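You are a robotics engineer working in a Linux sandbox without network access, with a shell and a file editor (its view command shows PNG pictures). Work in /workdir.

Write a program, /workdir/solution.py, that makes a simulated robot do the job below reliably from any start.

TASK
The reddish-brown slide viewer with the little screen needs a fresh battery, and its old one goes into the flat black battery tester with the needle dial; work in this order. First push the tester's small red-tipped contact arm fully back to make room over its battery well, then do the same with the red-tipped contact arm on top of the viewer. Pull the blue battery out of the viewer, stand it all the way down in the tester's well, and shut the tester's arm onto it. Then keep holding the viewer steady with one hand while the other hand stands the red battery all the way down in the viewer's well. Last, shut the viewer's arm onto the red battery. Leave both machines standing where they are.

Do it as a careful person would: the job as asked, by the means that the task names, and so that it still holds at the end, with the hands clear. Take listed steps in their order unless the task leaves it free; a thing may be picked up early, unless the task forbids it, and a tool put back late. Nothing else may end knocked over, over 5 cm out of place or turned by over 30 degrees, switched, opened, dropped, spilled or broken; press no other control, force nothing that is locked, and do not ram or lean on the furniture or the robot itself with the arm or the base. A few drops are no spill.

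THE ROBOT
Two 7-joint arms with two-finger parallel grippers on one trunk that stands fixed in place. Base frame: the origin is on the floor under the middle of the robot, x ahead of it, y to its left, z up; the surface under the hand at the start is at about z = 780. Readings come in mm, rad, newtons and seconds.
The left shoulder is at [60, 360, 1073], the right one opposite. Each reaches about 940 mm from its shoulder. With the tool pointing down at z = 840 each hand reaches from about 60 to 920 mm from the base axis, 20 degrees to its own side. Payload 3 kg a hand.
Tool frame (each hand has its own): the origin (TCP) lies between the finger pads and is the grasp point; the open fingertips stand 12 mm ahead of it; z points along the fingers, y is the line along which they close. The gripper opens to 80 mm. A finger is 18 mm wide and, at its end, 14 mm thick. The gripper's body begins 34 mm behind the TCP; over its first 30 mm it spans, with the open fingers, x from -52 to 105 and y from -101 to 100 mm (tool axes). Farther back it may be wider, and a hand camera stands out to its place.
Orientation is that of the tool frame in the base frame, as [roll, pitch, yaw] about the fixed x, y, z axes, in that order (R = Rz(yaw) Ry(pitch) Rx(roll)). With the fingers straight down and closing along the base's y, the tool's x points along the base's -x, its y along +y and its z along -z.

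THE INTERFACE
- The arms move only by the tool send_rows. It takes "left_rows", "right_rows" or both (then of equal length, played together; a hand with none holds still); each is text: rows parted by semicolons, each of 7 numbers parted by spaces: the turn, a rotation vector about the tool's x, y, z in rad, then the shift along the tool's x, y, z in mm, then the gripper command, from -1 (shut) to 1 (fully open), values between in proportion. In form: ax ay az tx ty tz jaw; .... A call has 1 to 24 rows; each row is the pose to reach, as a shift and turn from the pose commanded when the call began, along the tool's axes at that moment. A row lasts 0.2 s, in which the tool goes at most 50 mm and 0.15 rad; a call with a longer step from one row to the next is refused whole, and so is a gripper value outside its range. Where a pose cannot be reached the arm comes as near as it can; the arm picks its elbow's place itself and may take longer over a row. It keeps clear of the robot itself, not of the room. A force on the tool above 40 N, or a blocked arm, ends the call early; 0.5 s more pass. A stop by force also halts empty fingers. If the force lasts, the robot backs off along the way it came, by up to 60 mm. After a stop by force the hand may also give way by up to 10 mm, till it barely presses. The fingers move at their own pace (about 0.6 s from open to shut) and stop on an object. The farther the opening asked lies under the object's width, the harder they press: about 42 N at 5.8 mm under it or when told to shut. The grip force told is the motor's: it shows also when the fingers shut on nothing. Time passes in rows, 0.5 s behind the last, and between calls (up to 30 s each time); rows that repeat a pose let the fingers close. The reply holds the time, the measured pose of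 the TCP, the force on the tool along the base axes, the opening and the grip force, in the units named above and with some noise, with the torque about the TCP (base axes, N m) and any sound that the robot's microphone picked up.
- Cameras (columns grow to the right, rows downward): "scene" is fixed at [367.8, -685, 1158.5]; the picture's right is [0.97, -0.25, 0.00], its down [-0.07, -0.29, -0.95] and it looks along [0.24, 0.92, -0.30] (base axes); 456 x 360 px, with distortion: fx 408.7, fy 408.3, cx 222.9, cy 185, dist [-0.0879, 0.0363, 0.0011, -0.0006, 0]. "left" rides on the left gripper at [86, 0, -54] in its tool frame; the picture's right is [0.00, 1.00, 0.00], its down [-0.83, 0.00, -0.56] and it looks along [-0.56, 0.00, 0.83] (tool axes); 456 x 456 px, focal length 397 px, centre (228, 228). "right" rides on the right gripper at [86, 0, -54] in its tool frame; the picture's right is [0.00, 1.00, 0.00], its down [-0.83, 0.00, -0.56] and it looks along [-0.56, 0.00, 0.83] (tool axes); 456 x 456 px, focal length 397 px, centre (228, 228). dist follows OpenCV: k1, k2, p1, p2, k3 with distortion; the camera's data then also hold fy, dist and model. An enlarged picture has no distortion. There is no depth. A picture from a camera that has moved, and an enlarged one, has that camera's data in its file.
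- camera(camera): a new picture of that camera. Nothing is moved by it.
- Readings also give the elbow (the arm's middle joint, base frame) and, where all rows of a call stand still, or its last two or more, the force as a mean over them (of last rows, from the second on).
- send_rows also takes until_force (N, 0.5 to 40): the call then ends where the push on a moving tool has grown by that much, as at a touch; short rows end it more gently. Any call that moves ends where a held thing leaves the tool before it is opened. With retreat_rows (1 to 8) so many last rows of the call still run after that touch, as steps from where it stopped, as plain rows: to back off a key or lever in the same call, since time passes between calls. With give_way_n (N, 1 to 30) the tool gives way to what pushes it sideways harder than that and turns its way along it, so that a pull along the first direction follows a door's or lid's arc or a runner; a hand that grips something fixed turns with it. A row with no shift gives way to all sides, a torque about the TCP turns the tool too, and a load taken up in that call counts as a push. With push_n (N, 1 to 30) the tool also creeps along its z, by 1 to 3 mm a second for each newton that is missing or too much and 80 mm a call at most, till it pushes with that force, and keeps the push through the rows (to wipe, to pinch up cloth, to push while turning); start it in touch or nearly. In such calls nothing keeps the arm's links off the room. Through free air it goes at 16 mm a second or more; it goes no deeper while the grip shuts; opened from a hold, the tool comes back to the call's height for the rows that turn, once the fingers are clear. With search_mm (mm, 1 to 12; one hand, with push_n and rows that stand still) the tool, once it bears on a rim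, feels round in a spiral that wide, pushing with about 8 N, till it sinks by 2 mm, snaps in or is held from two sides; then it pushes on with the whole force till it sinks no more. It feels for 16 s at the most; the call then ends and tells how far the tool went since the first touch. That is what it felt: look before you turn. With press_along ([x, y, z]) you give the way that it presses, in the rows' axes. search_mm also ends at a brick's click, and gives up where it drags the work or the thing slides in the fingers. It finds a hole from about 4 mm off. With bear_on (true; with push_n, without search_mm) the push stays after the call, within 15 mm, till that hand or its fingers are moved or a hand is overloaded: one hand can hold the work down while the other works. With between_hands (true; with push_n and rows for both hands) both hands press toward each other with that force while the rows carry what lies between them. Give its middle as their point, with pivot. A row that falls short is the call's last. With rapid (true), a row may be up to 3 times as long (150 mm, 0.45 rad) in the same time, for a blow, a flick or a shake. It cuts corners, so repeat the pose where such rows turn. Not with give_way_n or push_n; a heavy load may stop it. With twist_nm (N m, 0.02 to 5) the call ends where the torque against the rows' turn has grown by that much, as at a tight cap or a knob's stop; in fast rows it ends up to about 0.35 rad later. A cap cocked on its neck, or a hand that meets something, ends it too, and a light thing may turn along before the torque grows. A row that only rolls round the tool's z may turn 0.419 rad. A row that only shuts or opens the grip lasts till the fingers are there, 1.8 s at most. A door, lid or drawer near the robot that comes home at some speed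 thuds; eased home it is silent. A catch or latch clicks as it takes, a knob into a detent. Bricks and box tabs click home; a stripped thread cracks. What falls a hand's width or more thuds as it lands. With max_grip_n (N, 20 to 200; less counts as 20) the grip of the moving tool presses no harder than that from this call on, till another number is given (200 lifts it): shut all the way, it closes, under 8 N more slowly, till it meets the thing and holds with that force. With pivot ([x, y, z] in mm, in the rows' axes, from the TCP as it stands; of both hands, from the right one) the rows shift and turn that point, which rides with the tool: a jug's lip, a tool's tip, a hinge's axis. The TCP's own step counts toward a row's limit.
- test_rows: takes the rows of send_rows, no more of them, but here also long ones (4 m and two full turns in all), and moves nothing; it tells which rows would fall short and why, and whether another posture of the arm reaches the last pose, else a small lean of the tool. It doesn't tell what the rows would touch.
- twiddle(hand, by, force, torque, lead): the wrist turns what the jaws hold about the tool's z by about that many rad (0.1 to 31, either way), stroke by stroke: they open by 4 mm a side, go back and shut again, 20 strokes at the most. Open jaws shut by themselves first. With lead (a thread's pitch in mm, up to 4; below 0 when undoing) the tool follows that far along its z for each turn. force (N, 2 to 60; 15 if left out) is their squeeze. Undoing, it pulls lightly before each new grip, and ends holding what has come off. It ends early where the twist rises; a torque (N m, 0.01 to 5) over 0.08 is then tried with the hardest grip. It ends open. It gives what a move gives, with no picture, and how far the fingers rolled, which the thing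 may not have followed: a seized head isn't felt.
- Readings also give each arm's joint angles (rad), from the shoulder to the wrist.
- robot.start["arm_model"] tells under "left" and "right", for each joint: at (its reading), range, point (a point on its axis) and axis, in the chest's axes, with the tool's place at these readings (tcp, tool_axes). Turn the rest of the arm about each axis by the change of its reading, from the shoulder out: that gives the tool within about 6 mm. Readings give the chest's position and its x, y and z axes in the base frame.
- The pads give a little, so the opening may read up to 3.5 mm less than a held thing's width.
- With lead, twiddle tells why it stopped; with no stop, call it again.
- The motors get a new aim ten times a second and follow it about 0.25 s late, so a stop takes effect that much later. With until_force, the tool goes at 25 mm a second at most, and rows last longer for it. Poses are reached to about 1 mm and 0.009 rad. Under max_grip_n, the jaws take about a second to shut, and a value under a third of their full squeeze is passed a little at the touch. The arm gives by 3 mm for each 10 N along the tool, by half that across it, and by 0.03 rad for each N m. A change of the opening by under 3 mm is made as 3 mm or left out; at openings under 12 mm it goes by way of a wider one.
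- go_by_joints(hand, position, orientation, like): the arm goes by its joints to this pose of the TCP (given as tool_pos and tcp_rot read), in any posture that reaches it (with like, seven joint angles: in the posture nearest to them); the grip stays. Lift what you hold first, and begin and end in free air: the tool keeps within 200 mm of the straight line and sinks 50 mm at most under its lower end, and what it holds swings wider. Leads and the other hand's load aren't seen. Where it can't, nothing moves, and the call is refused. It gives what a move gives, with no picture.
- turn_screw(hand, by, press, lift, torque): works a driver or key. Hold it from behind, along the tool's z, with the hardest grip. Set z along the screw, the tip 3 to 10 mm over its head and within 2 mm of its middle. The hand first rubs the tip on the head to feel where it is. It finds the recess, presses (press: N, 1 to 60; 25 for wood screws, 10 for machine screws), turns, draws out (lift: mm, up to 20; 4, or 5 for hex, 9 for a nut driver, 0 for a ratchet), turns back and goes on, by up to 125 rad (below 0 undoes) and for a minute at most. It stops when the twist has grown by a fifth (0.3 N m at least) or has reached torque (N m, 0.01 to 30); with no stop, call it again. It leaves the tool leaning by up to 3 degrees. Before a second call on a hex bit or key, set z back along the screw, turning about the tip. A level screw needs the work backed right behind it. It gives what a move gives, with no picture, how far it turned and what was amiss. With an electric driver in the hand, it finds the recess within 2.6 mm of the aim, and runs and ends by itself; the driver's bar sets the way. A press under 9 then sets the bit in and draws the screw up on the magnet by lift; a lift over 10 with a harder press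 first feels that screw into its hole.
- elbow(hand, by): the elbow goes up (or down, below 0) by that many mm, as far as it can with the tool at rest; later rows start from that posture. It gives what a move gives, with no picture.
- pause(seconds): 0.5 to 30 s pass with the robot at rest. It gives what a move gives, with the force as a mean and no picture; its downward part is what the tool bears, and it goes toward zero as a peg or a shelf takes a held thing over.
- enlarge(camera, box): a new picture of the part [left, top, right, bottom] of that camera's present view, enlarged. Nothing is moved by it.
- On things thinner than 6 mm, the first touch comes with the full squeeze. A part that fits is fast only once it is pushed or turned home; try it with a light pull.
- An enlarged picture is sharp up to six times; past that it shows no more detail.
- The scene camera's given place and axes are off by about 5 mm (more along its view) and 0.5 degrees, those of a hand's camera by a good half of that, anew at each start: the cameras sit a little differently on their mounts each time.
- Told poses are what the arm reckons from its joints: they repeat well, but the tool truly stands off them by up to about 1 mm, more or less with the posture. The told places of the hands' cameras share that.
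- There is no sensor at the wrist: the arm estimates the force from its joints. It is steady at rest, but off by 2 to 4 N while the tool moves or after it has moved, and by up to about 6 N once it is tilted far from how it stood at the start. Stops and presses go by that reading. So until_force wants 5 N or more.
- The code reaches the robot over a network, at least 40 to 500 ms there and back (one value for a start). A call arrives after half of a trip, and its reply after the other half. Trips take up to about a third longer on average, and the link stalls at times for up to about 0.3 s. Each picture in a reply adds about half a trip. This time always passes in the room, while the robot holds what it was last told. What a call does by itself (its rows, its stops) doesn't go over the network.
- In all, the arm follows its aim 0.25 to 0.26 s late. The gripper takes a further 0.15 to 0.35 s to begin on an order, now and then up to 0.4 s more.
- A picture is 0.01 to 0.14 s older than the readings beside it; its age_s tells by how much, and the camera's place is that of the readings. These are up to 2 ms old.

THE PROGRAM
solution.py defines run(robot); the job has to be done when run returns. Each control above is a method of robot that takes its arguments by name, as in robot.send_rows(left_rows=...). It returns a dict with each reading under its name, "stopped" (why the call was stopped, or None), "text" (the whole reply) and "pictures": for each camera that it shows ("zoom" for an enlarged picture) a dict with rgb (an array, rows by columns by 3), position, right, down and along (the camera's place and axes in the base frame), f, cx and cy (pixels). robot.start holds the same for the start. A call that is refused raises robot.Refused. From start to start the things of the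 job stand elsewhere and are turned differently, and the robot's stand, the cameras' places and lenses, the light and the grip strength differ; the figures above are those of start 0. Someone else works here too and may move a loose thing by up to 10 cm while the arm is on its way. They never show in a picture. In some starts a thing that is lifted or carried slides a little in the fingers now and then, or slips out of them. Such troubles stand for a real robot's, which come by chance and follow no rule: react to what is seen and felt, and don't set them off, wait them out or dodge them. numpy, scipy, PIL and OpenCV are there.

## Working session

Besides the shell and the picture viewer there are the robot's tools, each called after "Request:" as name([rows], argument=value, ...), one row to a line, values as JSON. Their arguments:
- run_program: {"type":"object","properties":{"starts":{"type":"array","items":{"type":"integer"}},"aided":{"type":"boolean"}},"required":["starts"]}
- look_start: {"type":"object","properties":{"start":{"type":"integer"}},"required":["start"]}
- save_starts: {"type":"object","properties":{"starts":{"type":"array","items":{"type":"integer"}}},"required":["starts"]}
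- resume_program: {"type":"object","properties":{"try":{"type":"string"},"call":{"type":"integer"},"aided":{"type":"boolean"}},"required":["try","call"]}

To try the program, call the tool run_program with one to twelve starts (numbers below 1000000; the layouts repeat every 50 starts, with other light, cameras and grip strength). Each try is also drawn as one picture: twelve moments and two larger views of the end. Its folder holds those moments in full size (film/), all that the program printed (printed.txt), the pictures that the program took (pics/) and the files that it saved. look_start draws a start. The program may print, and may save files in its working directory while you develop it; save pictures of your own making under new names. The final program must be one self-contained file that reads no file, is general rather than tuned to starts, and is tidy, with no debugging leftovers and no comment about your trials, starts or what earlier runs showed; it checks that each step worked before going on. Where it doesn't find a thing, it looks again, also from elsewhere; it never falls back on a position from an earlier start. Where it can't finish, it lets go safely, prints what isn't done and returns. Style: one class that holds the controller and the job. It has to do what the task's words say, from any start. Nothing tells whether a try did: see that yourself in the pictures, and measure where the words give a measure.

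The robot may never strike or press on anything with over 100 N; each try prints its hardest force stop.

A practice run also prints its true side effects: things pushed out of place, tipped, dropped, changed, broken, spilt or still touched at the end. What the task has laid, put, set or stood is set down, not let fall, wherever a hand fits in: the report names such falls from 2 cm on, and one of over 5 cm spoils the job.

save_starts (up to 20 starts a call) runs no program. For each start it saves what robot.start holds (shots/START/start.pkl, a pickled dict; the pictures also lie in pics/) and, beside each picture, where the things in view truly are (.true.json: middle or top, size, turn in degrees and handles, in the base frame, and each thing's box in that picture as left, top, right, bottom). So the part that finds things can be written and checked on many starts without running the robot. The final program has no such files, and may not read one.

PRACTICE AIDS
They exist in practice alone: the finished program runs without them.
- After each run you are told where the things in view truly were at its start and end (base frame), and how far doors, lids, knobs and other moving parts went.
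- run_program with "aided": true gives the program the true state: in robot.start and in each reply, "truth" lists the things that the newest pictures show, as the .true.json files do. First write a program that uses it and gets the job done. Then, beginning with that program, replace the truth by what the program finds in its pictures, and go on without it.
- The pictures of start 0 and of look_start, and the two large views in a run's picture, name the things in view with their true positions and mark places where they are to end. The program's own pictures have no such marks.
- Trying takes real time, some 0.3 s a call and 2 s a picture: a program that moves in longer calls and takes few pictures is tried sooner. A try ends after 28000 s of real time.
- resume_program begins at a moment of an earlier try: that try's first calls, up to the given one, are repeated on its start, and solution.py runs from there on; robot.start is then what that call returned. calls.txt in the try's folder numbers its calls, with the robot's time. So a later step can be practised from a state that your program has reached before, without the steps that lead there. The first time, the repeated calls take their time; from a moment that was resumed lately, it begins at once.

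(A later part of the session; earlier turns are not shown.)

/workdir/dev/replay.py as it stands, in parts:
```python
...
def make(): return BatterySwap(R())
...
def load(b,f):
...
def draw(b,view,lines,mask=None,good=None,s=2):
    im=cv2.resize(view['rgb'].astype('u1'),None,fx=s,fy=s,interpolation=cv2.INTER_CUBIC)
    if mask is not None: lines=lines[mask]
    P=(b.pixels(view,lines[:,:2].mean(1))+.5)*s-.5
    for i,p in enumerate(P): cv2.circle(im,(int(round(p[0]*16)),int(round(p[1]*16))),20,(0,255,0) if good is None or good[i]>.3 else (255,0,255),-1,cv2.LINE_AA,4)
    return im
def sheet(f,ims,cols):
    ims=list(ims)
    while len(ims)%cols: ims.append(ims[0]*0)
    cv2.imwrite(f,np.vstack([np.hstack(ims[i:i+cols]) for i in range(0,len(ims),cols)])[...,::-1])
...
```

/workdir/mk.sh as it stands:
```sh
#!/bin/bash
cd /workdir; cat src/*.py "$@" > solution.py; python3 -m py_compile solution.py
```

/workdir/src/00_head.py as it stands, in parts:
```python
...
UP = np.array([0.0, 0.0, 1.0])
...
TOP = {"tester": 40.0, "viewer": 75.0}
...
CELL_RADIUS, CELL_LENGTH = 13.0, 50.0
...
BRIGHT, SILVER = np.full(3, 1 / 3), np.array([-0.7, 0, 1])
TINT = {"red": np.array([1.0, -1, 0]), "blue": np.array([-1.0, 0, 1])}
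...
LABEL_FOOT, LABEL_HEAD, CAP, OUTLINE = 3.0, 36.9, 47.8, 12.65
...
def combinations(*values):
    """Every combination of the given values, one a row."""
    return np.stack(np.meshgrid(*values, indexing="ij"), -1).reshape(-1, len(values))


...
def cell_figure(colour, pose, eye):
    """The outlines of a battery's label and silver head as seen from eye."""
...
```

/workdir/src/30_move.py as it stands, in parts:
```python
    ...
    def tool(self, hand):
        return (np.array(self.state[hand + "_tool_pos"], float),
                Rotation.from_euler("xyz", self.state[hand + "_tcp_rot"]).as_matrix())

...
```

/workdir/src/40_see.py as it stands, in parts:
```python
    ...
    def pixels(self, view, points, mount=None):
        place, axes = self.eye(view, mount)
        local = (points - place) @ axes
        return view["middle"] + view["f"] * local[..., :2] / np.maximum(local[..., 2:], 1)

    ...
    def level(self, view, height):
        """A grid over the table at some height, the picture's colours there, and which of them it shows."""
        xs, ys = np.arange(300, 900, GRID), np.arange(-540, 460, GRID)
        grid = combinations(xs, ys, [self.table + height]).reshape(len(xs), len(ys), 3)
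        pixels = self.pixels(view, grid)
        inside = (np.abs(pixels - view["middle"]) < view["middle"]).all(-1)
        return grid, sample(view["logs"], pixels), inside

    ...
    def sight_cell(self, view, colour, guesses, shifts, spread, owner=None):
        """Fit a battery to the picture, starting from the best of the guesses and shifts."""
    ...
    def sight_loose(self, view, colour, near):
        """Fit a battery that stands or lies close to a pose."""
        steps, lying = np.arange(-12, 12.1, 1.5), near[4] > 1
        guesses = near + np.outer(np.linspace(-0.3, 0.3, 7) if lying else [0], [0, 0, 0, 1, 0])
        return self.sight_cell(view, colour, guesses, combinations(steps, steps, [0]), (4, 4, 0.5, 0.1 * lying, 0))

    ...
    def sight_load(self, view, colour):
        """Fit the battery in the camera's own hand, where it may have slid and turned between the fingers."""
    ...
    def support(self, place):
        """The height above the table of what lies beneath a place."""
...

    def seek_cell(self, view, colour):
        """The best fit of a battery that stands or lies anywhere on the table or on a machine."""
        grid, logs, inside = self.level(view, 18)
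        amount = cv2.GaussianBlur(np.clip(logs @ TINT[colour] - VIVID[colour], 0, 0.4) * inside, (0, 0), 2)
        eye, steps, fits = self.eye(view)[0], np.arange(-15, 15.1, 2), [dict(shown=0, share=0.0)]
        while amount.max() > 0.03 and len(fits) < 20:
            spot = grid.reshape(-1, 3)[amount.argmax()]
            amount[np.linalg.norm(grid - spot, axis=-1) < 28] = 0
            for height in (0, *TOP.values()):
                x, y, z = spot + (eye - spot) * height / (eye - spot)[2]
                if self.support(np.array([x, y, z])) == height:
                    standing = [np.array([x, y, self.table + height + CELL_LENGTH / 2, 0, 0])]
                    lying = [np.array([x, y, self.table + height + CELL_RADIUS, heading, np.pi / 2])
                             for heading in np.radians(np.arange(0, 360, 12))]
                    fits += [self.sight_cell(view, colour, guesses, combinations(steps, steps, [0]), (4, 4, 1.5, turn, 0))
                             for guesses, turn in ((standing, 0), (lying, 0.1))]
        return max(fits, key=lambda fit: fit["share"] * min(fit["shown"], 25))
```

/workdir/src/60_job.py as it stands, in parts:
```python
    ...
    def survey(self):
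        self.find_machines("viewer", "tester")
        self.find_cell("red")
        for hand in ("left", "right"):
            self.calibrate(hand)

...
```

View /tmp/a.png

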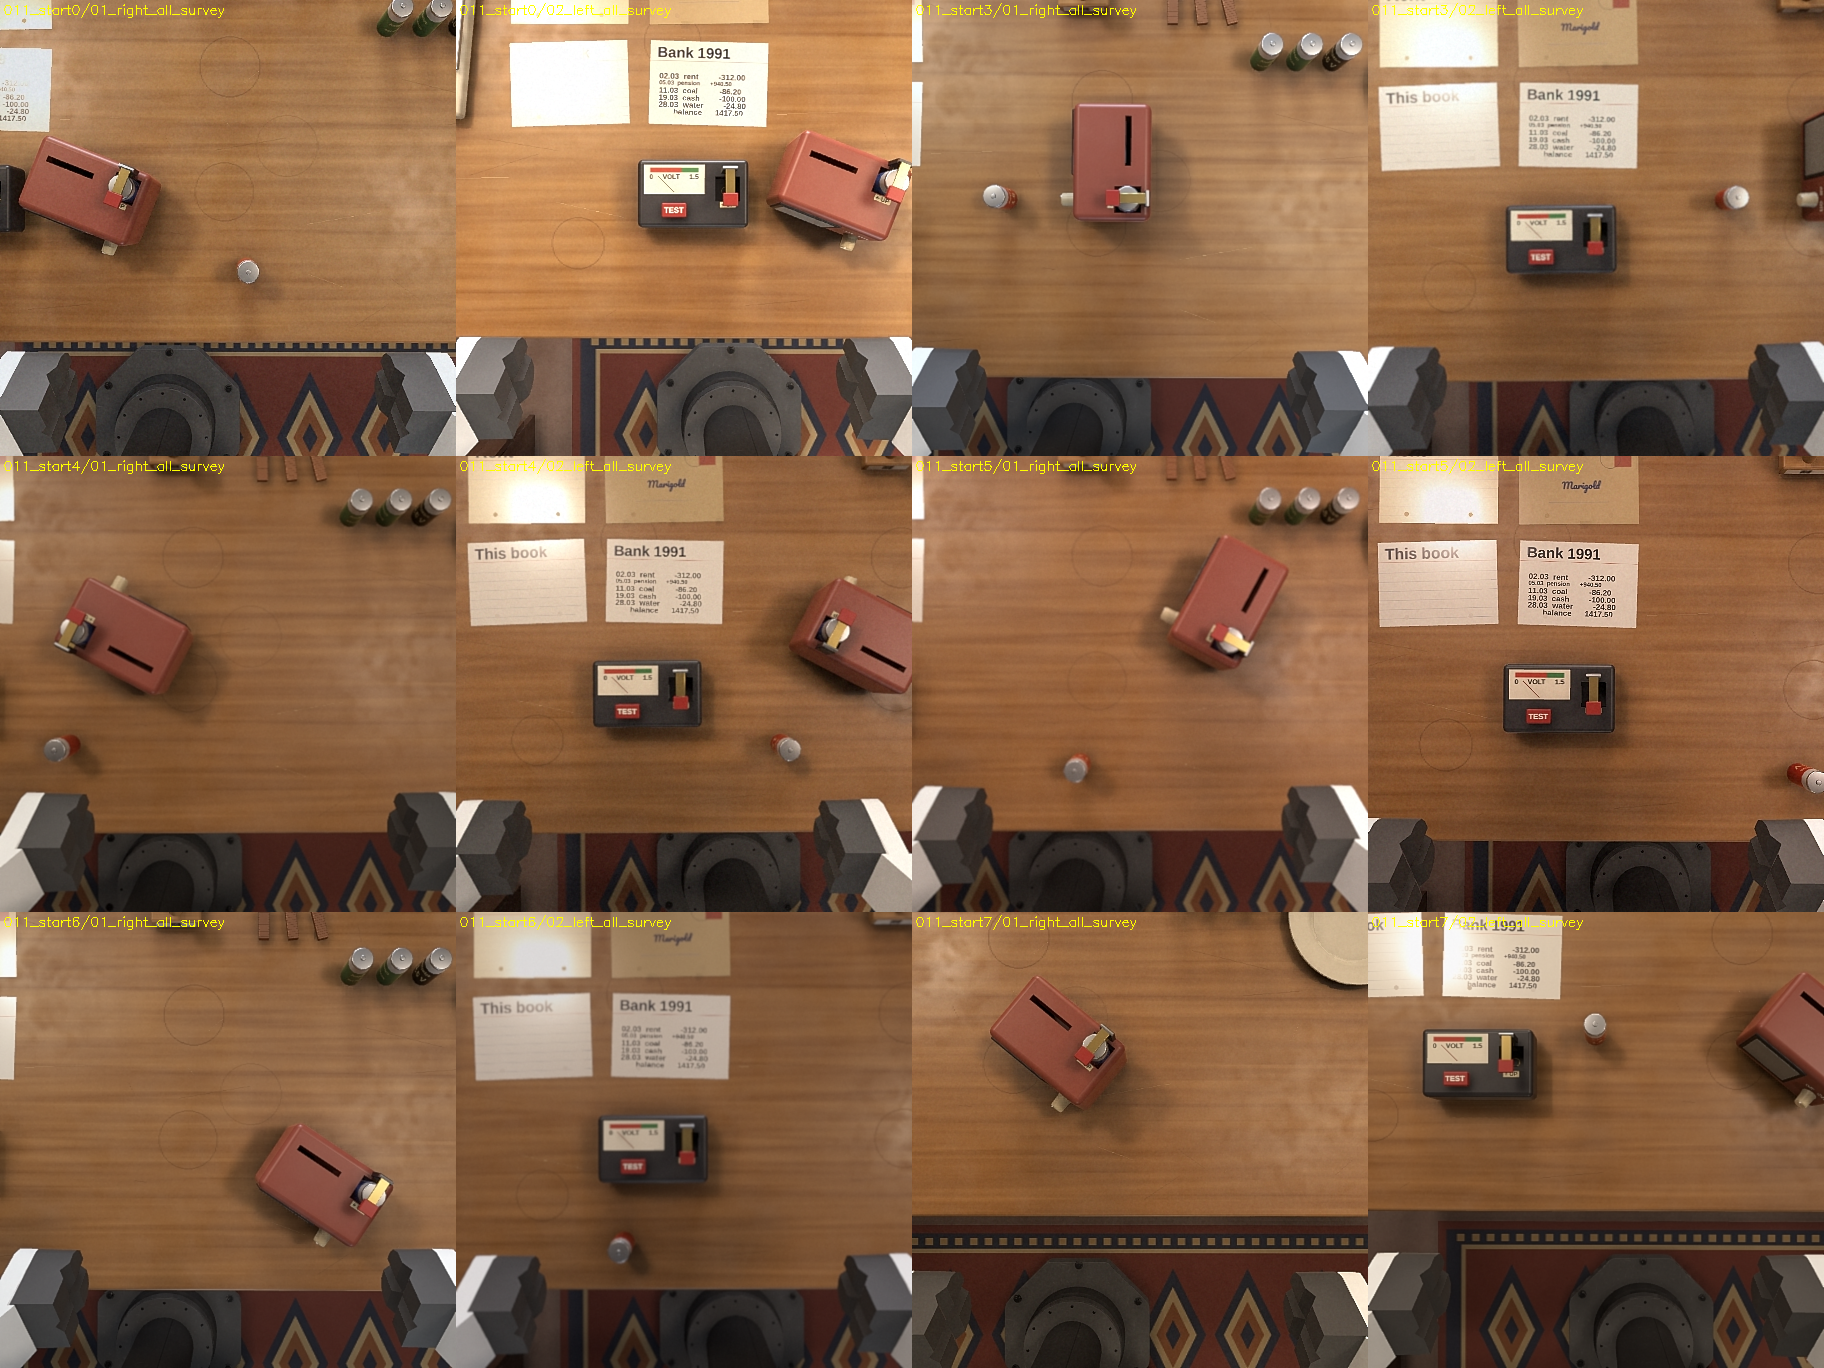

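```bash
cd /workdir; python3 - <<'E'
import re
p='src/40_see.py';s=open(p).read()
old=s[s.index("        amount = cv2.GaussianBlur(np.clip(logs @ TINT"):s.index("            for height in (0, *TOP.values()):")]
new='''        patches = cv2.morphologyEx(cv2.GaussianBlur(logs @ TINT[colour], (0, 0), 1), cv2.MORPH_TOPHAT, np.ones((19, 19)))
        amount = cv2.GaussianBlur(np.clip(patches - 0.1, 0, 0.5), (0, 0), 2) * inside
        eye, steps, fits = self.eye(view)[0], np.arange(-15, 15.1, 2), [dict(shown=0, share=0.0)]
        while amount.max() > 0.04 and len(fits) < 24:
            spot = grid.reshape(-1, 3)[amount.argmax()]
            amount[np.linalg.norm(grid - spot, axis=-1) < 28] = 0
'''
s=s.replace(old,new);open(p,'w').write(s)
E
./mk.sh; cd dev; cat > t_red.py <<'E'
from replay import *
M=pickle.load(open('mounts.pkl','rb'))
for run in sorted(glob.glob('/workdir/runs/011_*'))[int(sys.argv[1])::2]:
    for f in sorted(glob.glob(run+'/*survey.pkl')+glob.glob(run+'/*red_before.pkl')+glob.glob(run+'/0[36]*calib.pkl')):
        b=make();b.mount=M[run];d,v=load(b,f)
        B=[t for t in d['truth'] if t['name']=='battery' and t['centre'][0]<795 and t['centre'][2]<810]
        t=time.time();fit=b.seek_cell(v,'red');t=time.time()-t
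        vis=''
        if B:
            c=np.array(B[0]['centre']);w=b.eye(v)[0]-c;vis='px %s obl %.0f'%(b.pixels(v,c).round(),np.degrees(np.arctan2(np.hypot(*w[:2]),w[2])))
            g=b.sight_loose(v,'red',np.r_[c+[3,-3,0],0,0]);vis+=' loose %.0f %.2f %s'%(g['shown'],g['share'],(g['pose'][:3]-c).round(1))
        e=np.linalg.norm(fit['pose'][:3]-B[0]['centre']) if B and 'pose' in fit else -1
        print(f[18:-4].ljust(32),'OK ' if 0<=e<8 else '-- ','%3.0f %.2f err %5.1f'%(fit['shown'],fit['share'],e),fit['pose'].round(0) if not 0<=e<8 and 'pose' in fit else '',vis,'%.1fs'%t)
E
export OMP_NUM_THREADS=1; python3 t_red.py 0 > /tmp/r0 & python3 t_red.py 1 > /tmp/r1; wait; cat /tmp/r0 /tmp/r1
```

```text
start0/01_right_all_survey       --   32 0.37 err 245.8 [418.  -2. 805.   0.   0.] px [246. 269.] obl 6 loose 40 0.72 [-0.3 -0.7 -0. ] 3.1s
start0/02_left_all_survey        --   53 0.44 err 373.6 [612. 153. 833.   3.   2.] px [524. 265.] obl 37 loose 0 0.00 [ 6.  -4.5  0. ] 3.1s
start0/03_right_viewer_calib     OK   65 0.79 err   1.5  px [358. 348.] obl 46 loose 64 0.78 [-0.1  0.2  0.2] 2.9s
start0/06_left_tester_calib      --   54 0.32 err 369.1 [615. 148. 833.   3.   2.] px [  398. -2304.] obl 54 loose 0 0.00 [  0.  -10.5   0. ] 3.0s
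start0/25_right_red_before       OK   61 0.83 err   1.2  px [228. 281.] obl 16 loose 62 0.85 [ 0.7 -0.8 -0.1] 1.2s
start3/01_right_all_survey       --   29 0.29 err 224.5 [402. -10. 793.   1.   2.] px [ 86. 200.] obl 20 loose 50 0.87 [ 3.4 -3.5  0. ] 2.7s
start3/02_left_all_survey        OK   50 0.86 err   2.9  px [365. 199.] obl 20 loose 50 0.86 [ 1.1  2.7 -0. ] 2.9s
start3/03_right_viewer_calib     OK   41 0.85 err   3.2  px [  8. 199.] obl 35 loose 42 0.85 [ 2.3 -2.1  0. ] 2.5s
start3/06_left_tester_calib      --   23 0.31 err 455.2 [343. 334. 805.   0.   0.] px [650.  -2.] obl 43 loose 0 0.00 [ 6. -9.  0.] 2.9s
start3/25_right_red_before       OK   68 0.81 err   1.4  px [228. 218.] obl 24 loose 68 0.81 [ 1.  -0.8  0.1] 1.5s
start4/01_right_all_survey       OK   52 0.88 err   3.2  px [ 60. 291.] obl 24 loose 52 0.88 [ 0.1 -3.2 -0. ] 3.0s
start4/02_left_all_survey        --   53 0.35 err 196.4 [565. 202. 833.   3.   2.] px [328. 291.] obl 17 loose 47 0.81 [ 0.6 -0.   0. ] 2.9s
start4/03_right_viewer_calib     OK   68 0.80 err   1.8  px [ 58. 247.] obl 36 loose 68 0.80 [ 1.2 -1.4  0. ] 3.0s
start4/06_left_tester_calib      --   56 0.37 err 194.2 [576. 196. 834.  -0.   2.] px [ 319. -297.] obl 26 loose 0 0.00 [ -7.5 -13.5   0. ] 2.8s
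start4/25_left_red_before        OK   68 0.78 err   1.0  px [221. 216.] obl 25 loose 68 0.77 [-0.2  0.2 -0.3] 1.1s
start6/01_right_all_survey       --   35 0.31 err 607.3 [ 383. -383.  793.    2.    2.] px [-112.  333.] obl 42 loose 0 0.00 [ -9.  -13.5   0. ] 2.6s
start6/02_left_all_survey        --   53 0.43 err 107.5 [564. 201. 833.   3.   2.] px [163. 334.] obl 18 loose 48 0.77 [-0.3 -2.9  0. ] 3.0s
start6/03_right_viewer_calib     --   36 0.38 err 553.3 [ 518. -328.  868.    6.    2.] px [-330.  387.] obl 66 loose 0 0.00 [ 15. -15.   0.] 2.9s
start6/06_left_tester_calib      OK   68 0.91 err   2.1  px [186. 329.] obl 42 loose 68 0.91 [ 0.7 -2.1 -0.1] 2.9s
start6/25_right_red_before       OK   68 0.78 err   0.3  px [232. 214.] obl 24 loose 68 0.78 [ 0.2  0.2 -0. ] 3.0s
start62/01_right_all_survey      --   36 0.28 err 370.3 [340. -11. 793.   4.   2.] px [-43. 149.] obl 35 loose 0 0.00 [12.  9.  0.] 3.0s
start62/02_left_all_survey       --   24 0.53 err 412.4 [324. -76. 793.   2.   2.] px [237. 149.] obl 11 loose 44 0.60 [ 0.9 -1.9  0. ] 3.0s
start62/03_right_viewer_calib    --   42 0.38 err 327.0 [ 711. -194.  867.    5.    2.] px [-318.  102.] obl 53 loose 0 0.00 [-4.5 -4.5  0. ] 2.9s
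start62/06_left_tester_calib     --   24 0.56 err 192.1 [503.  63. 793.   2.   2.] px [580.  62.] obl 40 loose 0 0.00 [10.5  0.   0. ] 2.4s
start62/25_right_red_before      --   63 0.20 err 127.8 [658. 251. 793.  -0.   2.] px [231. 303.] obl 11 loose 55 0.72 [-0.5  1.6 -0.2] 0.5s
start8/01_right_all_survey       --   51 0.30 err 523.9 [ 340. -251.  793.    1.    2.] px [-158.  355.] obl 45 loose 0 0.00 [  1.5 -15.    0. ] 3.0s
start8/02_left_all_survey        --   54 0.47 err 127.5 [566. 253. 833.   3.   2.] px [121. 351.] obl 22 loose 51 0.81 [1.6 0.7 0. ] 3.0s
start8/03_right_viewer_calib     --   64 0.27 err 354.5 [719.  51. 868.   0.   2.] px [-251.  285.] obl 58 loose 0 0.00 [ -9.  -10.5   0. ] 2.9s
start8/06_left_tester_calib      OK   36 0.89 err   3.3  px [454. 217.] obl 39 loose 36 0.89 [ 3.1 -1.5 -0. ] 3.2s
start8/25_right_red_before       OK   68 0.74 err   1.3  px [231. 213.] obl 24 loose 68 0.73 [-0.7  0.4  0.2] 1.9s
start22/01_right_all_survey      OK   43 0.77 err   5.8  px [ 10. 197.] obl 28 loose 42 0.77 [ 1.3 -5.6  0. ] 3.3s
start22/02_left_all_survey       --   25 0.58 err 252.8 [393. -25. 793.   5.   2.] px [287. 193.] obl 10 loose 43 0.68 [ 0.4 -0.4 -0. ] 2.9s
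start22/03_right_viewer_calib    --   53 0.26 err 316.0 [ 779. -209.  868.    5.    2.] px [-95. 286.] obl 49 loose 0 0.00 [ 4.5 -7.5  0. ] 2.4s
start22/06_left_tester_calib     OK   26 0.83 err   0.6  px [446.   9.] obl 26 loose 26 0.83 [0.3 0.4 0. ] 2.0s
start22/25_right_red_before      --   46 0.23 err  89.6 [705. 110. 793.   5.   2.] px [229. 274.] obl 15 loose 60 0.53 [-1.2  0.9  0.1] 1.4s
start39/01_right_all_survey      --   24 0.58 err 318.0 [322.  44. 793.   5.   2.] px [170. 227.] obl 7 loose 41 0.64 [ 2.6 -1.4  0. ] 2.8s
start39/02_left_all_survey       OK   30 0.98 err   1.1  px [448. 231.] obl 29 loose 30 0.98 [-0.2 -1.1  0. ] 2.7s
start39/03_right_viewer_calib    OK   68 0.87 err   2.7  px [164. 354.] obl 44 loose 68 0.87 [ 2.6 -0.8 -0. ] 2.7s
start39/06_left_tester_calib     --   34 0.34 err 488.4 [348. 297. 805.   0.   0.] px [829.  60.] obl 55 loose 0 0.00 [10.5  4.5  0. ] 2.9s
start39/25_right_red_before      OK   65 0.67 err   0.8  px [225. 237.] obl 19 loose 65 0.68 [-0.7  0.3  0. ] 0.7s
start5/01_right_all_survey       --   27 0.56 err 220.2 [330.  40. 793.   5.   2.] px [161. 312.] obl 15 loose 46 0.71 [ 2.3 -4.9  0. ] 2.7s
start5/02_left_all_survey        OK   44 0.85 err   2.7  px [439. 323.] obl 30 loose 45 0.85 [2.5 1.  0. ] 2.8s
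start5/03_right_viewer_calib     --   60 0.25 err 318.2 [ 710. -332.  868.    6.    2.] px [ 16. 363.] obl 50 loose 10 0.00 [7.5 7.5 0. ] 2.9s
start5/06_left_tester_calib      --   67 0.31 err 326.5 [583. 197. 833.   6.   2.] px [735. 251.] obl 58 loose 0 0.00 [15.  0.  0.] 3.0s
start5/25_left_red_before        OK   58 0.83 err   2.3  px [224.  76.] obl 47 loose 60 0.86 [2.2 0.1 0.2] 0.2s
start61/01_right_all_survey      --   27 0.54 err 176.4 [430. -27. 793.   0.   2.] px [-20. 268.] obl 32 loose 0 0.00 [-4.5 -1.5  0. ] 2.7s
start61/02_left_all_survey       --   53 0.43 err  86.1 [613. 150. 833.   3.   2.] px [257. 269.] obl 7 loose 40 0.67 [ 0.5 -0.4 -0. ] 2.6s
start61/03_right_viewer_calib    --   63 0.35 err 300.2 [ 345. -118.  793.    2.    2.] px [-148.   70.] obl 41 loose 0 0.00 [12.  0.  0.] 3.2s
start61/06_left_tester_calib     OK   68 0.78 err   1.8  px [267. 285.] obl 35 loose 68 0.78 [ 1.9  0.3 -0. ] 3.0s
start61/25_right_red_before      OK   68 0.80 err   1.0  px [229. 213.] obl 23 loose 68 0.80 [-0.3 -0.4 -0.3] 1.9s
start7/01_right_all_survey       --   39 0.37 err 572.4 [ 339. -282.  805.    0.    0.] px [-59. 122.] obl 37 loose 0 0.00 [ -1.5 -12.    0. ] 2.9s
start7/02_left_all_survey        --   54 0.30 err 283.0 [457.  44. 793.   1.   2.] px [228. 118.] obl 16 loose 47 0.76 [-0.4  1.1  0. ] 3.0s
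start7/03_right_viewer_calib     --   51 0.43 err 241.8 [753. -88. 870.   1.   2.] px [-259. -138.] obl 44 loose 0 0.00 [ 13.5 -15.    0. ] 2.9s
start7/06_left_tester_calib      --   30 0.32 err 399.0 [425. 409. 793.   5.   2.] px [506.  46.] obl 32 loose 2 1.00 [0.5 2.9 0. ] 2.7s
start7/25_right_red_before       OK   68 0.74 err   1.7  px [221. 221.] obl 24 loose 68 0.74 [-0.5  1.7 -0. ] 0.9s
start9/01_right_all_survey       --   57 0.36 err 122.2 [389. -16. 793.   3.   2.] px [-11. 355.] obl 34 loose 10 0.65 [-0.3 -1.4  0. ] 2.7s
start9/02_left_all_survey        --   53 0.38 err 143.1 [568. 154. 833.   3.   2.] px [267. 352.] obl 18 loose 48 0.82 [4.3 1.5 0. ] 2.8s
start9/03_right_viewer_calib     --   59 0.34 err 352.0 [ 391. -255.  793.    5.    2.] px [-92. 286.] obl 50 loose 0 0.00 [7.5 6.  0. ] 2.9s
start9/06_left_tester_calib      OK   68 0.79 err   3.7  px [287. 344.] obl 43 loose 68 0.79 [ 3.8  0.3 -0. ] 3.0s
start9/25_left_red_before        OK   68 0.70 err   1.1  px [230. 211.] obl 23 loose 68 0.70 [ 0.2 -0.9 -0.1] 1.0s
```

```bash
cd /workdir; python3 - <<'E'
p='src/40_see.py';s=open(p).read()
old=s[s.index("    def seek_cell("):]
new='''    def patches(self, view, tint, height, count):
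        """The places at some height where small patches stand out most by a tint."""
        grid, logs, inside = self.level(view, height)
        raised = cv2.morphologyEx(cv2.GaussianBlur(logs @ tint, (0, 0), 1), cv2.MORPH_TOPHAT, np.ones((19, 19)))
        amount, spots = cv2.GaussianBlur(np.clip(raised - 0.1, 0, 0.5), (0, 0), 2.5) * inside, []
        while amount.max() > 0.04 and len(spots) < count:
            spots.append(grid.reshape(-1, 3)[amount.argmax()])
            amount[np.linalg.norm(grid - spots[-1], axis=-1) < 28] = 0
        return spots

    def seek_cell(self, view, colour):
        """The best fit of a battery that stands or lies anywhere on the table or on a machine."""
        eye, steps, fits = self.eye(view)[0], np.arange(-15, 15.1, 2), [dict(shown=0, share=0.0)]
        labels, caps = self.patches(view, TINT[colour], 18, 8), self.patches(view, SILVER, CAP, 8)
        for number, spot in enumerate(labels + caps):
            for height in (0, *TOP.values()):
                x, y, z = spot + (eye - spot) * height / (eye - spot)[2]
                if self.support(np.array([x, y, z])) == height:
                    standing = [np.array([x, y, self.table + height + CELL_LENGTH / 2, 0, 0])]
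                    lying = [np.array([x, y, self.table + height + CELL_RADIUS, heading, np.pi / 2])
                             for heading in np.radians(np.arange(0, 360, 12))]
                    fits += [self.sight_cell(view, colour, guesses, combinations(steps, steps, [0]), (4, 4, 1.5, turn, 0))
                             for guesses, turn in ((standing, 0), (lying, 0.1))[:1 + (number < len(labels))]]
        return max(fits, key=lambda fit: fit["share"] * min(fit["shown"], 35))

'''
s=s.replace(old,new);open(p,'w').write(s)
E
./mk.sh; cd dev; export OMP_NUM_THREADS=1; python3 t_red.py 0 > /tmp/r0 & python3 t_red.py 1 > /tmp/r1; wait; cat /tmp/r0 /tmp/r1 | grep -v OK | sed 's/loose.*\]//' | sort -k4 -r | head -14;  cat /tmp/r0 /tmp/r1 | grep -v OK | grep -v 'loose [0-9] '| cut -c1-130; cat /tmp/r0 /tmp/r1 | grep OK | sort -k4 | cut -c1-100 | head -12
```

```text
start62/06_left_tester_calib     --   24 0.56 err 192.1 [503.  63. 793.   2.   2.] px [580.  62.] obl 40  2.2s
start62/01_right_all_survey      --   56 0.55 err 470.2 [ 800. -330.  805.    0.    0.] px [-43. 149.] obl 35  2.1s
start8/01_right_all_survey       --   58 0.48 err 741.0 [ 803. -384.  805.    0.    0.] px [-158.  355.] obl 45  2.0s
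start6/01_right_all_survey       --   55 0.48 err 733.6 [ 799. -432.  805.    0.    0.] px [-112.  333.] obl 42  2.3s
start6/03_right_viewer_calib     --   36 0.38 err 553.3 [ 518. -328.  868.    6.    2.] px [-330.  387.] obl 66  2.3s
start62/03_right_viewer_calib    --   42 0.38 err 327.0 [ 711. -194.  867.    5.    2.] px [-318.  102.] obl 53  2.8s
start4/06_left_tester_calib      --   56 0.37 err 194.2 [576. 196. 834.  -0.   2.] px [ 319. -297.] obl 26  2.1s
start9/01_right_all_survey       --   57 0.36 err 122.2 [389. -16. 793.   3.   2.] px [-11. 355.] obl 34  2.2s
start7/01_right_all_survey       --   39 0.35 err 572.4 [ 338. -282.  805.    0.    0.] px [-59. 122.] obl 37  2.1s
start0/02_left_all_survey        --   44 0.35 err 318.7 [635.  91. 833.   0.   2.] px [524. 265.] obl 37  2.2s
start61/03_right_viewer_calib    --   63 0.35 err 300.2 [ 345. -118.  793.    2.    2.] px [-148.   70.] obl 41  2.3s
start61/01_right_all_survey      --   54 0.35 err 248.4 [ 470. -118.  880.    0.    0.] px [-20. 268.] obl 32  2.3s
start39/06_left_tester_calib     --   34 0.34 err 488.3 [348. 297. 805.   0.   0.] px [829.  60.] obl 55  2.1s
start9/03_right_viewer_calib     --   59 0.34 err 352.0 [ 391. -255.  793.    5.    2.] px [-92. 286.] obl 50  2.0s
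start5/03_right_viewer_calib     --   60 0.25 err 318.2 [ 710. -332.  868.    6.    2.] px [ 16. 363.] obl 50 loose 10 0.00 [7.5 7
start9/01_right_all_survey       --   57 0.36 err 122.2 [389. -16. 793.   3.   2.] px [-11. 355.] obl 34 loose 10 0.65 [-0.3 -1.4 
start22/25_right_red_before      OK   60 0.52 err   1.6  px [229. 274.] obl 15 loose 60 0.53 [-1.2  
start62/02_left_all_survey       OK   44 0.60 err   2.1  px [237. 149.] obl 11 loose 44 0.60 [ 0.9 -
start39/01_right_all_survey      OK   41 0.64 err   2.9  px [170. 227.] obl 7 loose 41 0.64 [ 2.6 -1
start61/02_left_all_survey       OK   40 0.67 err   0.7  px [257. 269.] obl 7 loose 40 0.67 [ 0.5 -0
start39/25_right_red_before      OK   65 0.67 err   0.8  px [225. 237.] obl 19 loose 65 0.68 [-0.7  
start22/02_left_all_survey       OK   43 0.68 err   0.6  px [287. 193.] obl 10 loose 43 0.68 [ 0.4 -
start9/25_left_red_before        OK   68 0.70 err   1.1  px [230. 211.] obl 23 loose 68 0.70 [ 0.2 -
start5/01_right_all_survey       OK   46 0.70 err   5.4  px [161. 312.] obl 15 loose 46 0.71 [ 2.3 -
start0/01_right_all_survey       OK   40 0.72 err   0.8  px [246. 269.] obl 6 loose 40 0.72 [-0.3 -0
start62/25_right_red_before      OK   54 0.72 err   1.8  px [231. 303.] obl 11 loose 55 0.72 [-0.5  
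start8/25_right_red_before       OK   68 0.74 err   1.3  px [231. 213.] obl 24 loose 68 0.73 [-0.7  
start7/25_right_red_before       OK   68 0.74 err   1.7  px [221. 221.] obl 24 loose 68 0.74 [-0.5  
```

```bash
cd /workdir/dev; cat > t_load.py <<'E'
from replay import *
M=pickle.load(open('mounts.pkl','rb'));ims=[]
for key in sys.argv[1:]:
    s,n=key.split('/');run=f'/workdir/runs/011_start{s}';f=glob.glob(f'{run}/{n}_*.pkl')[0]
    b=make();b.mount=M[run];d,v=load(b,f);hand=d['hand'];b.carried[hand]=d['carried'];col='red' if int(n)>22 else 'blue'
    tcp,T=b.tool(hand);B=min([t for t in d['truth'] if t['name']=='battery'],key=lambda t:np.linalg.norm(t['centre']-tcp))
    fit=b.sight_load(v,col);ah=np.cross(T[:,1],UP);e=fit['pose'][:3]-B['centre']
    print(key,'%.0f %.2f'%(fit['shown'],fit['share']),np.round([e@ah,e@T[:,1],e[2]],1),np.degrees(fit['pose'][4]).round(1),B['tilt'])
    lines=cell_figure(col,fit['pose'],b.eye(v)[0]);im=draw(b,v,lines,fit.get('mask'),fit.get('trust'),2)[300:,200:-200]
    cv2.putText(im,key,(5,20),0,.7,(255,255,0));ims.append(np.ascontiguousarray(im))
sheet('/tmp/a.png',ims,4)
E
python3 t_load.py 5/19 39/18 39/20 3/29 8/27 8/30 4/19 6/29
```

```text
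5/19 60 0.50 [-7.1  0.   2.3] -14.2 6
39/18 57 0.52 [ 5.8 -0.5 -8.5] 12.4 0
39/20 43 0.43 [ 3.9 -0.8 -7.1] 14.6 0
3/29 60 0.43 [ 3.7 -1.5 -7.5] 3.3 0
8/27 59 0.39 [ 3.8 -1.8 -8.1] 4.0 0
8/30 38 0.42 [ 5.6 -1.1 -3.9] -2.6 6
4/19 58 0.84 [-2.2  0.3 -0.8] -0.5 0
6/29 58 0.75 [-1.  -0.1  0.9] -0.5 0
```

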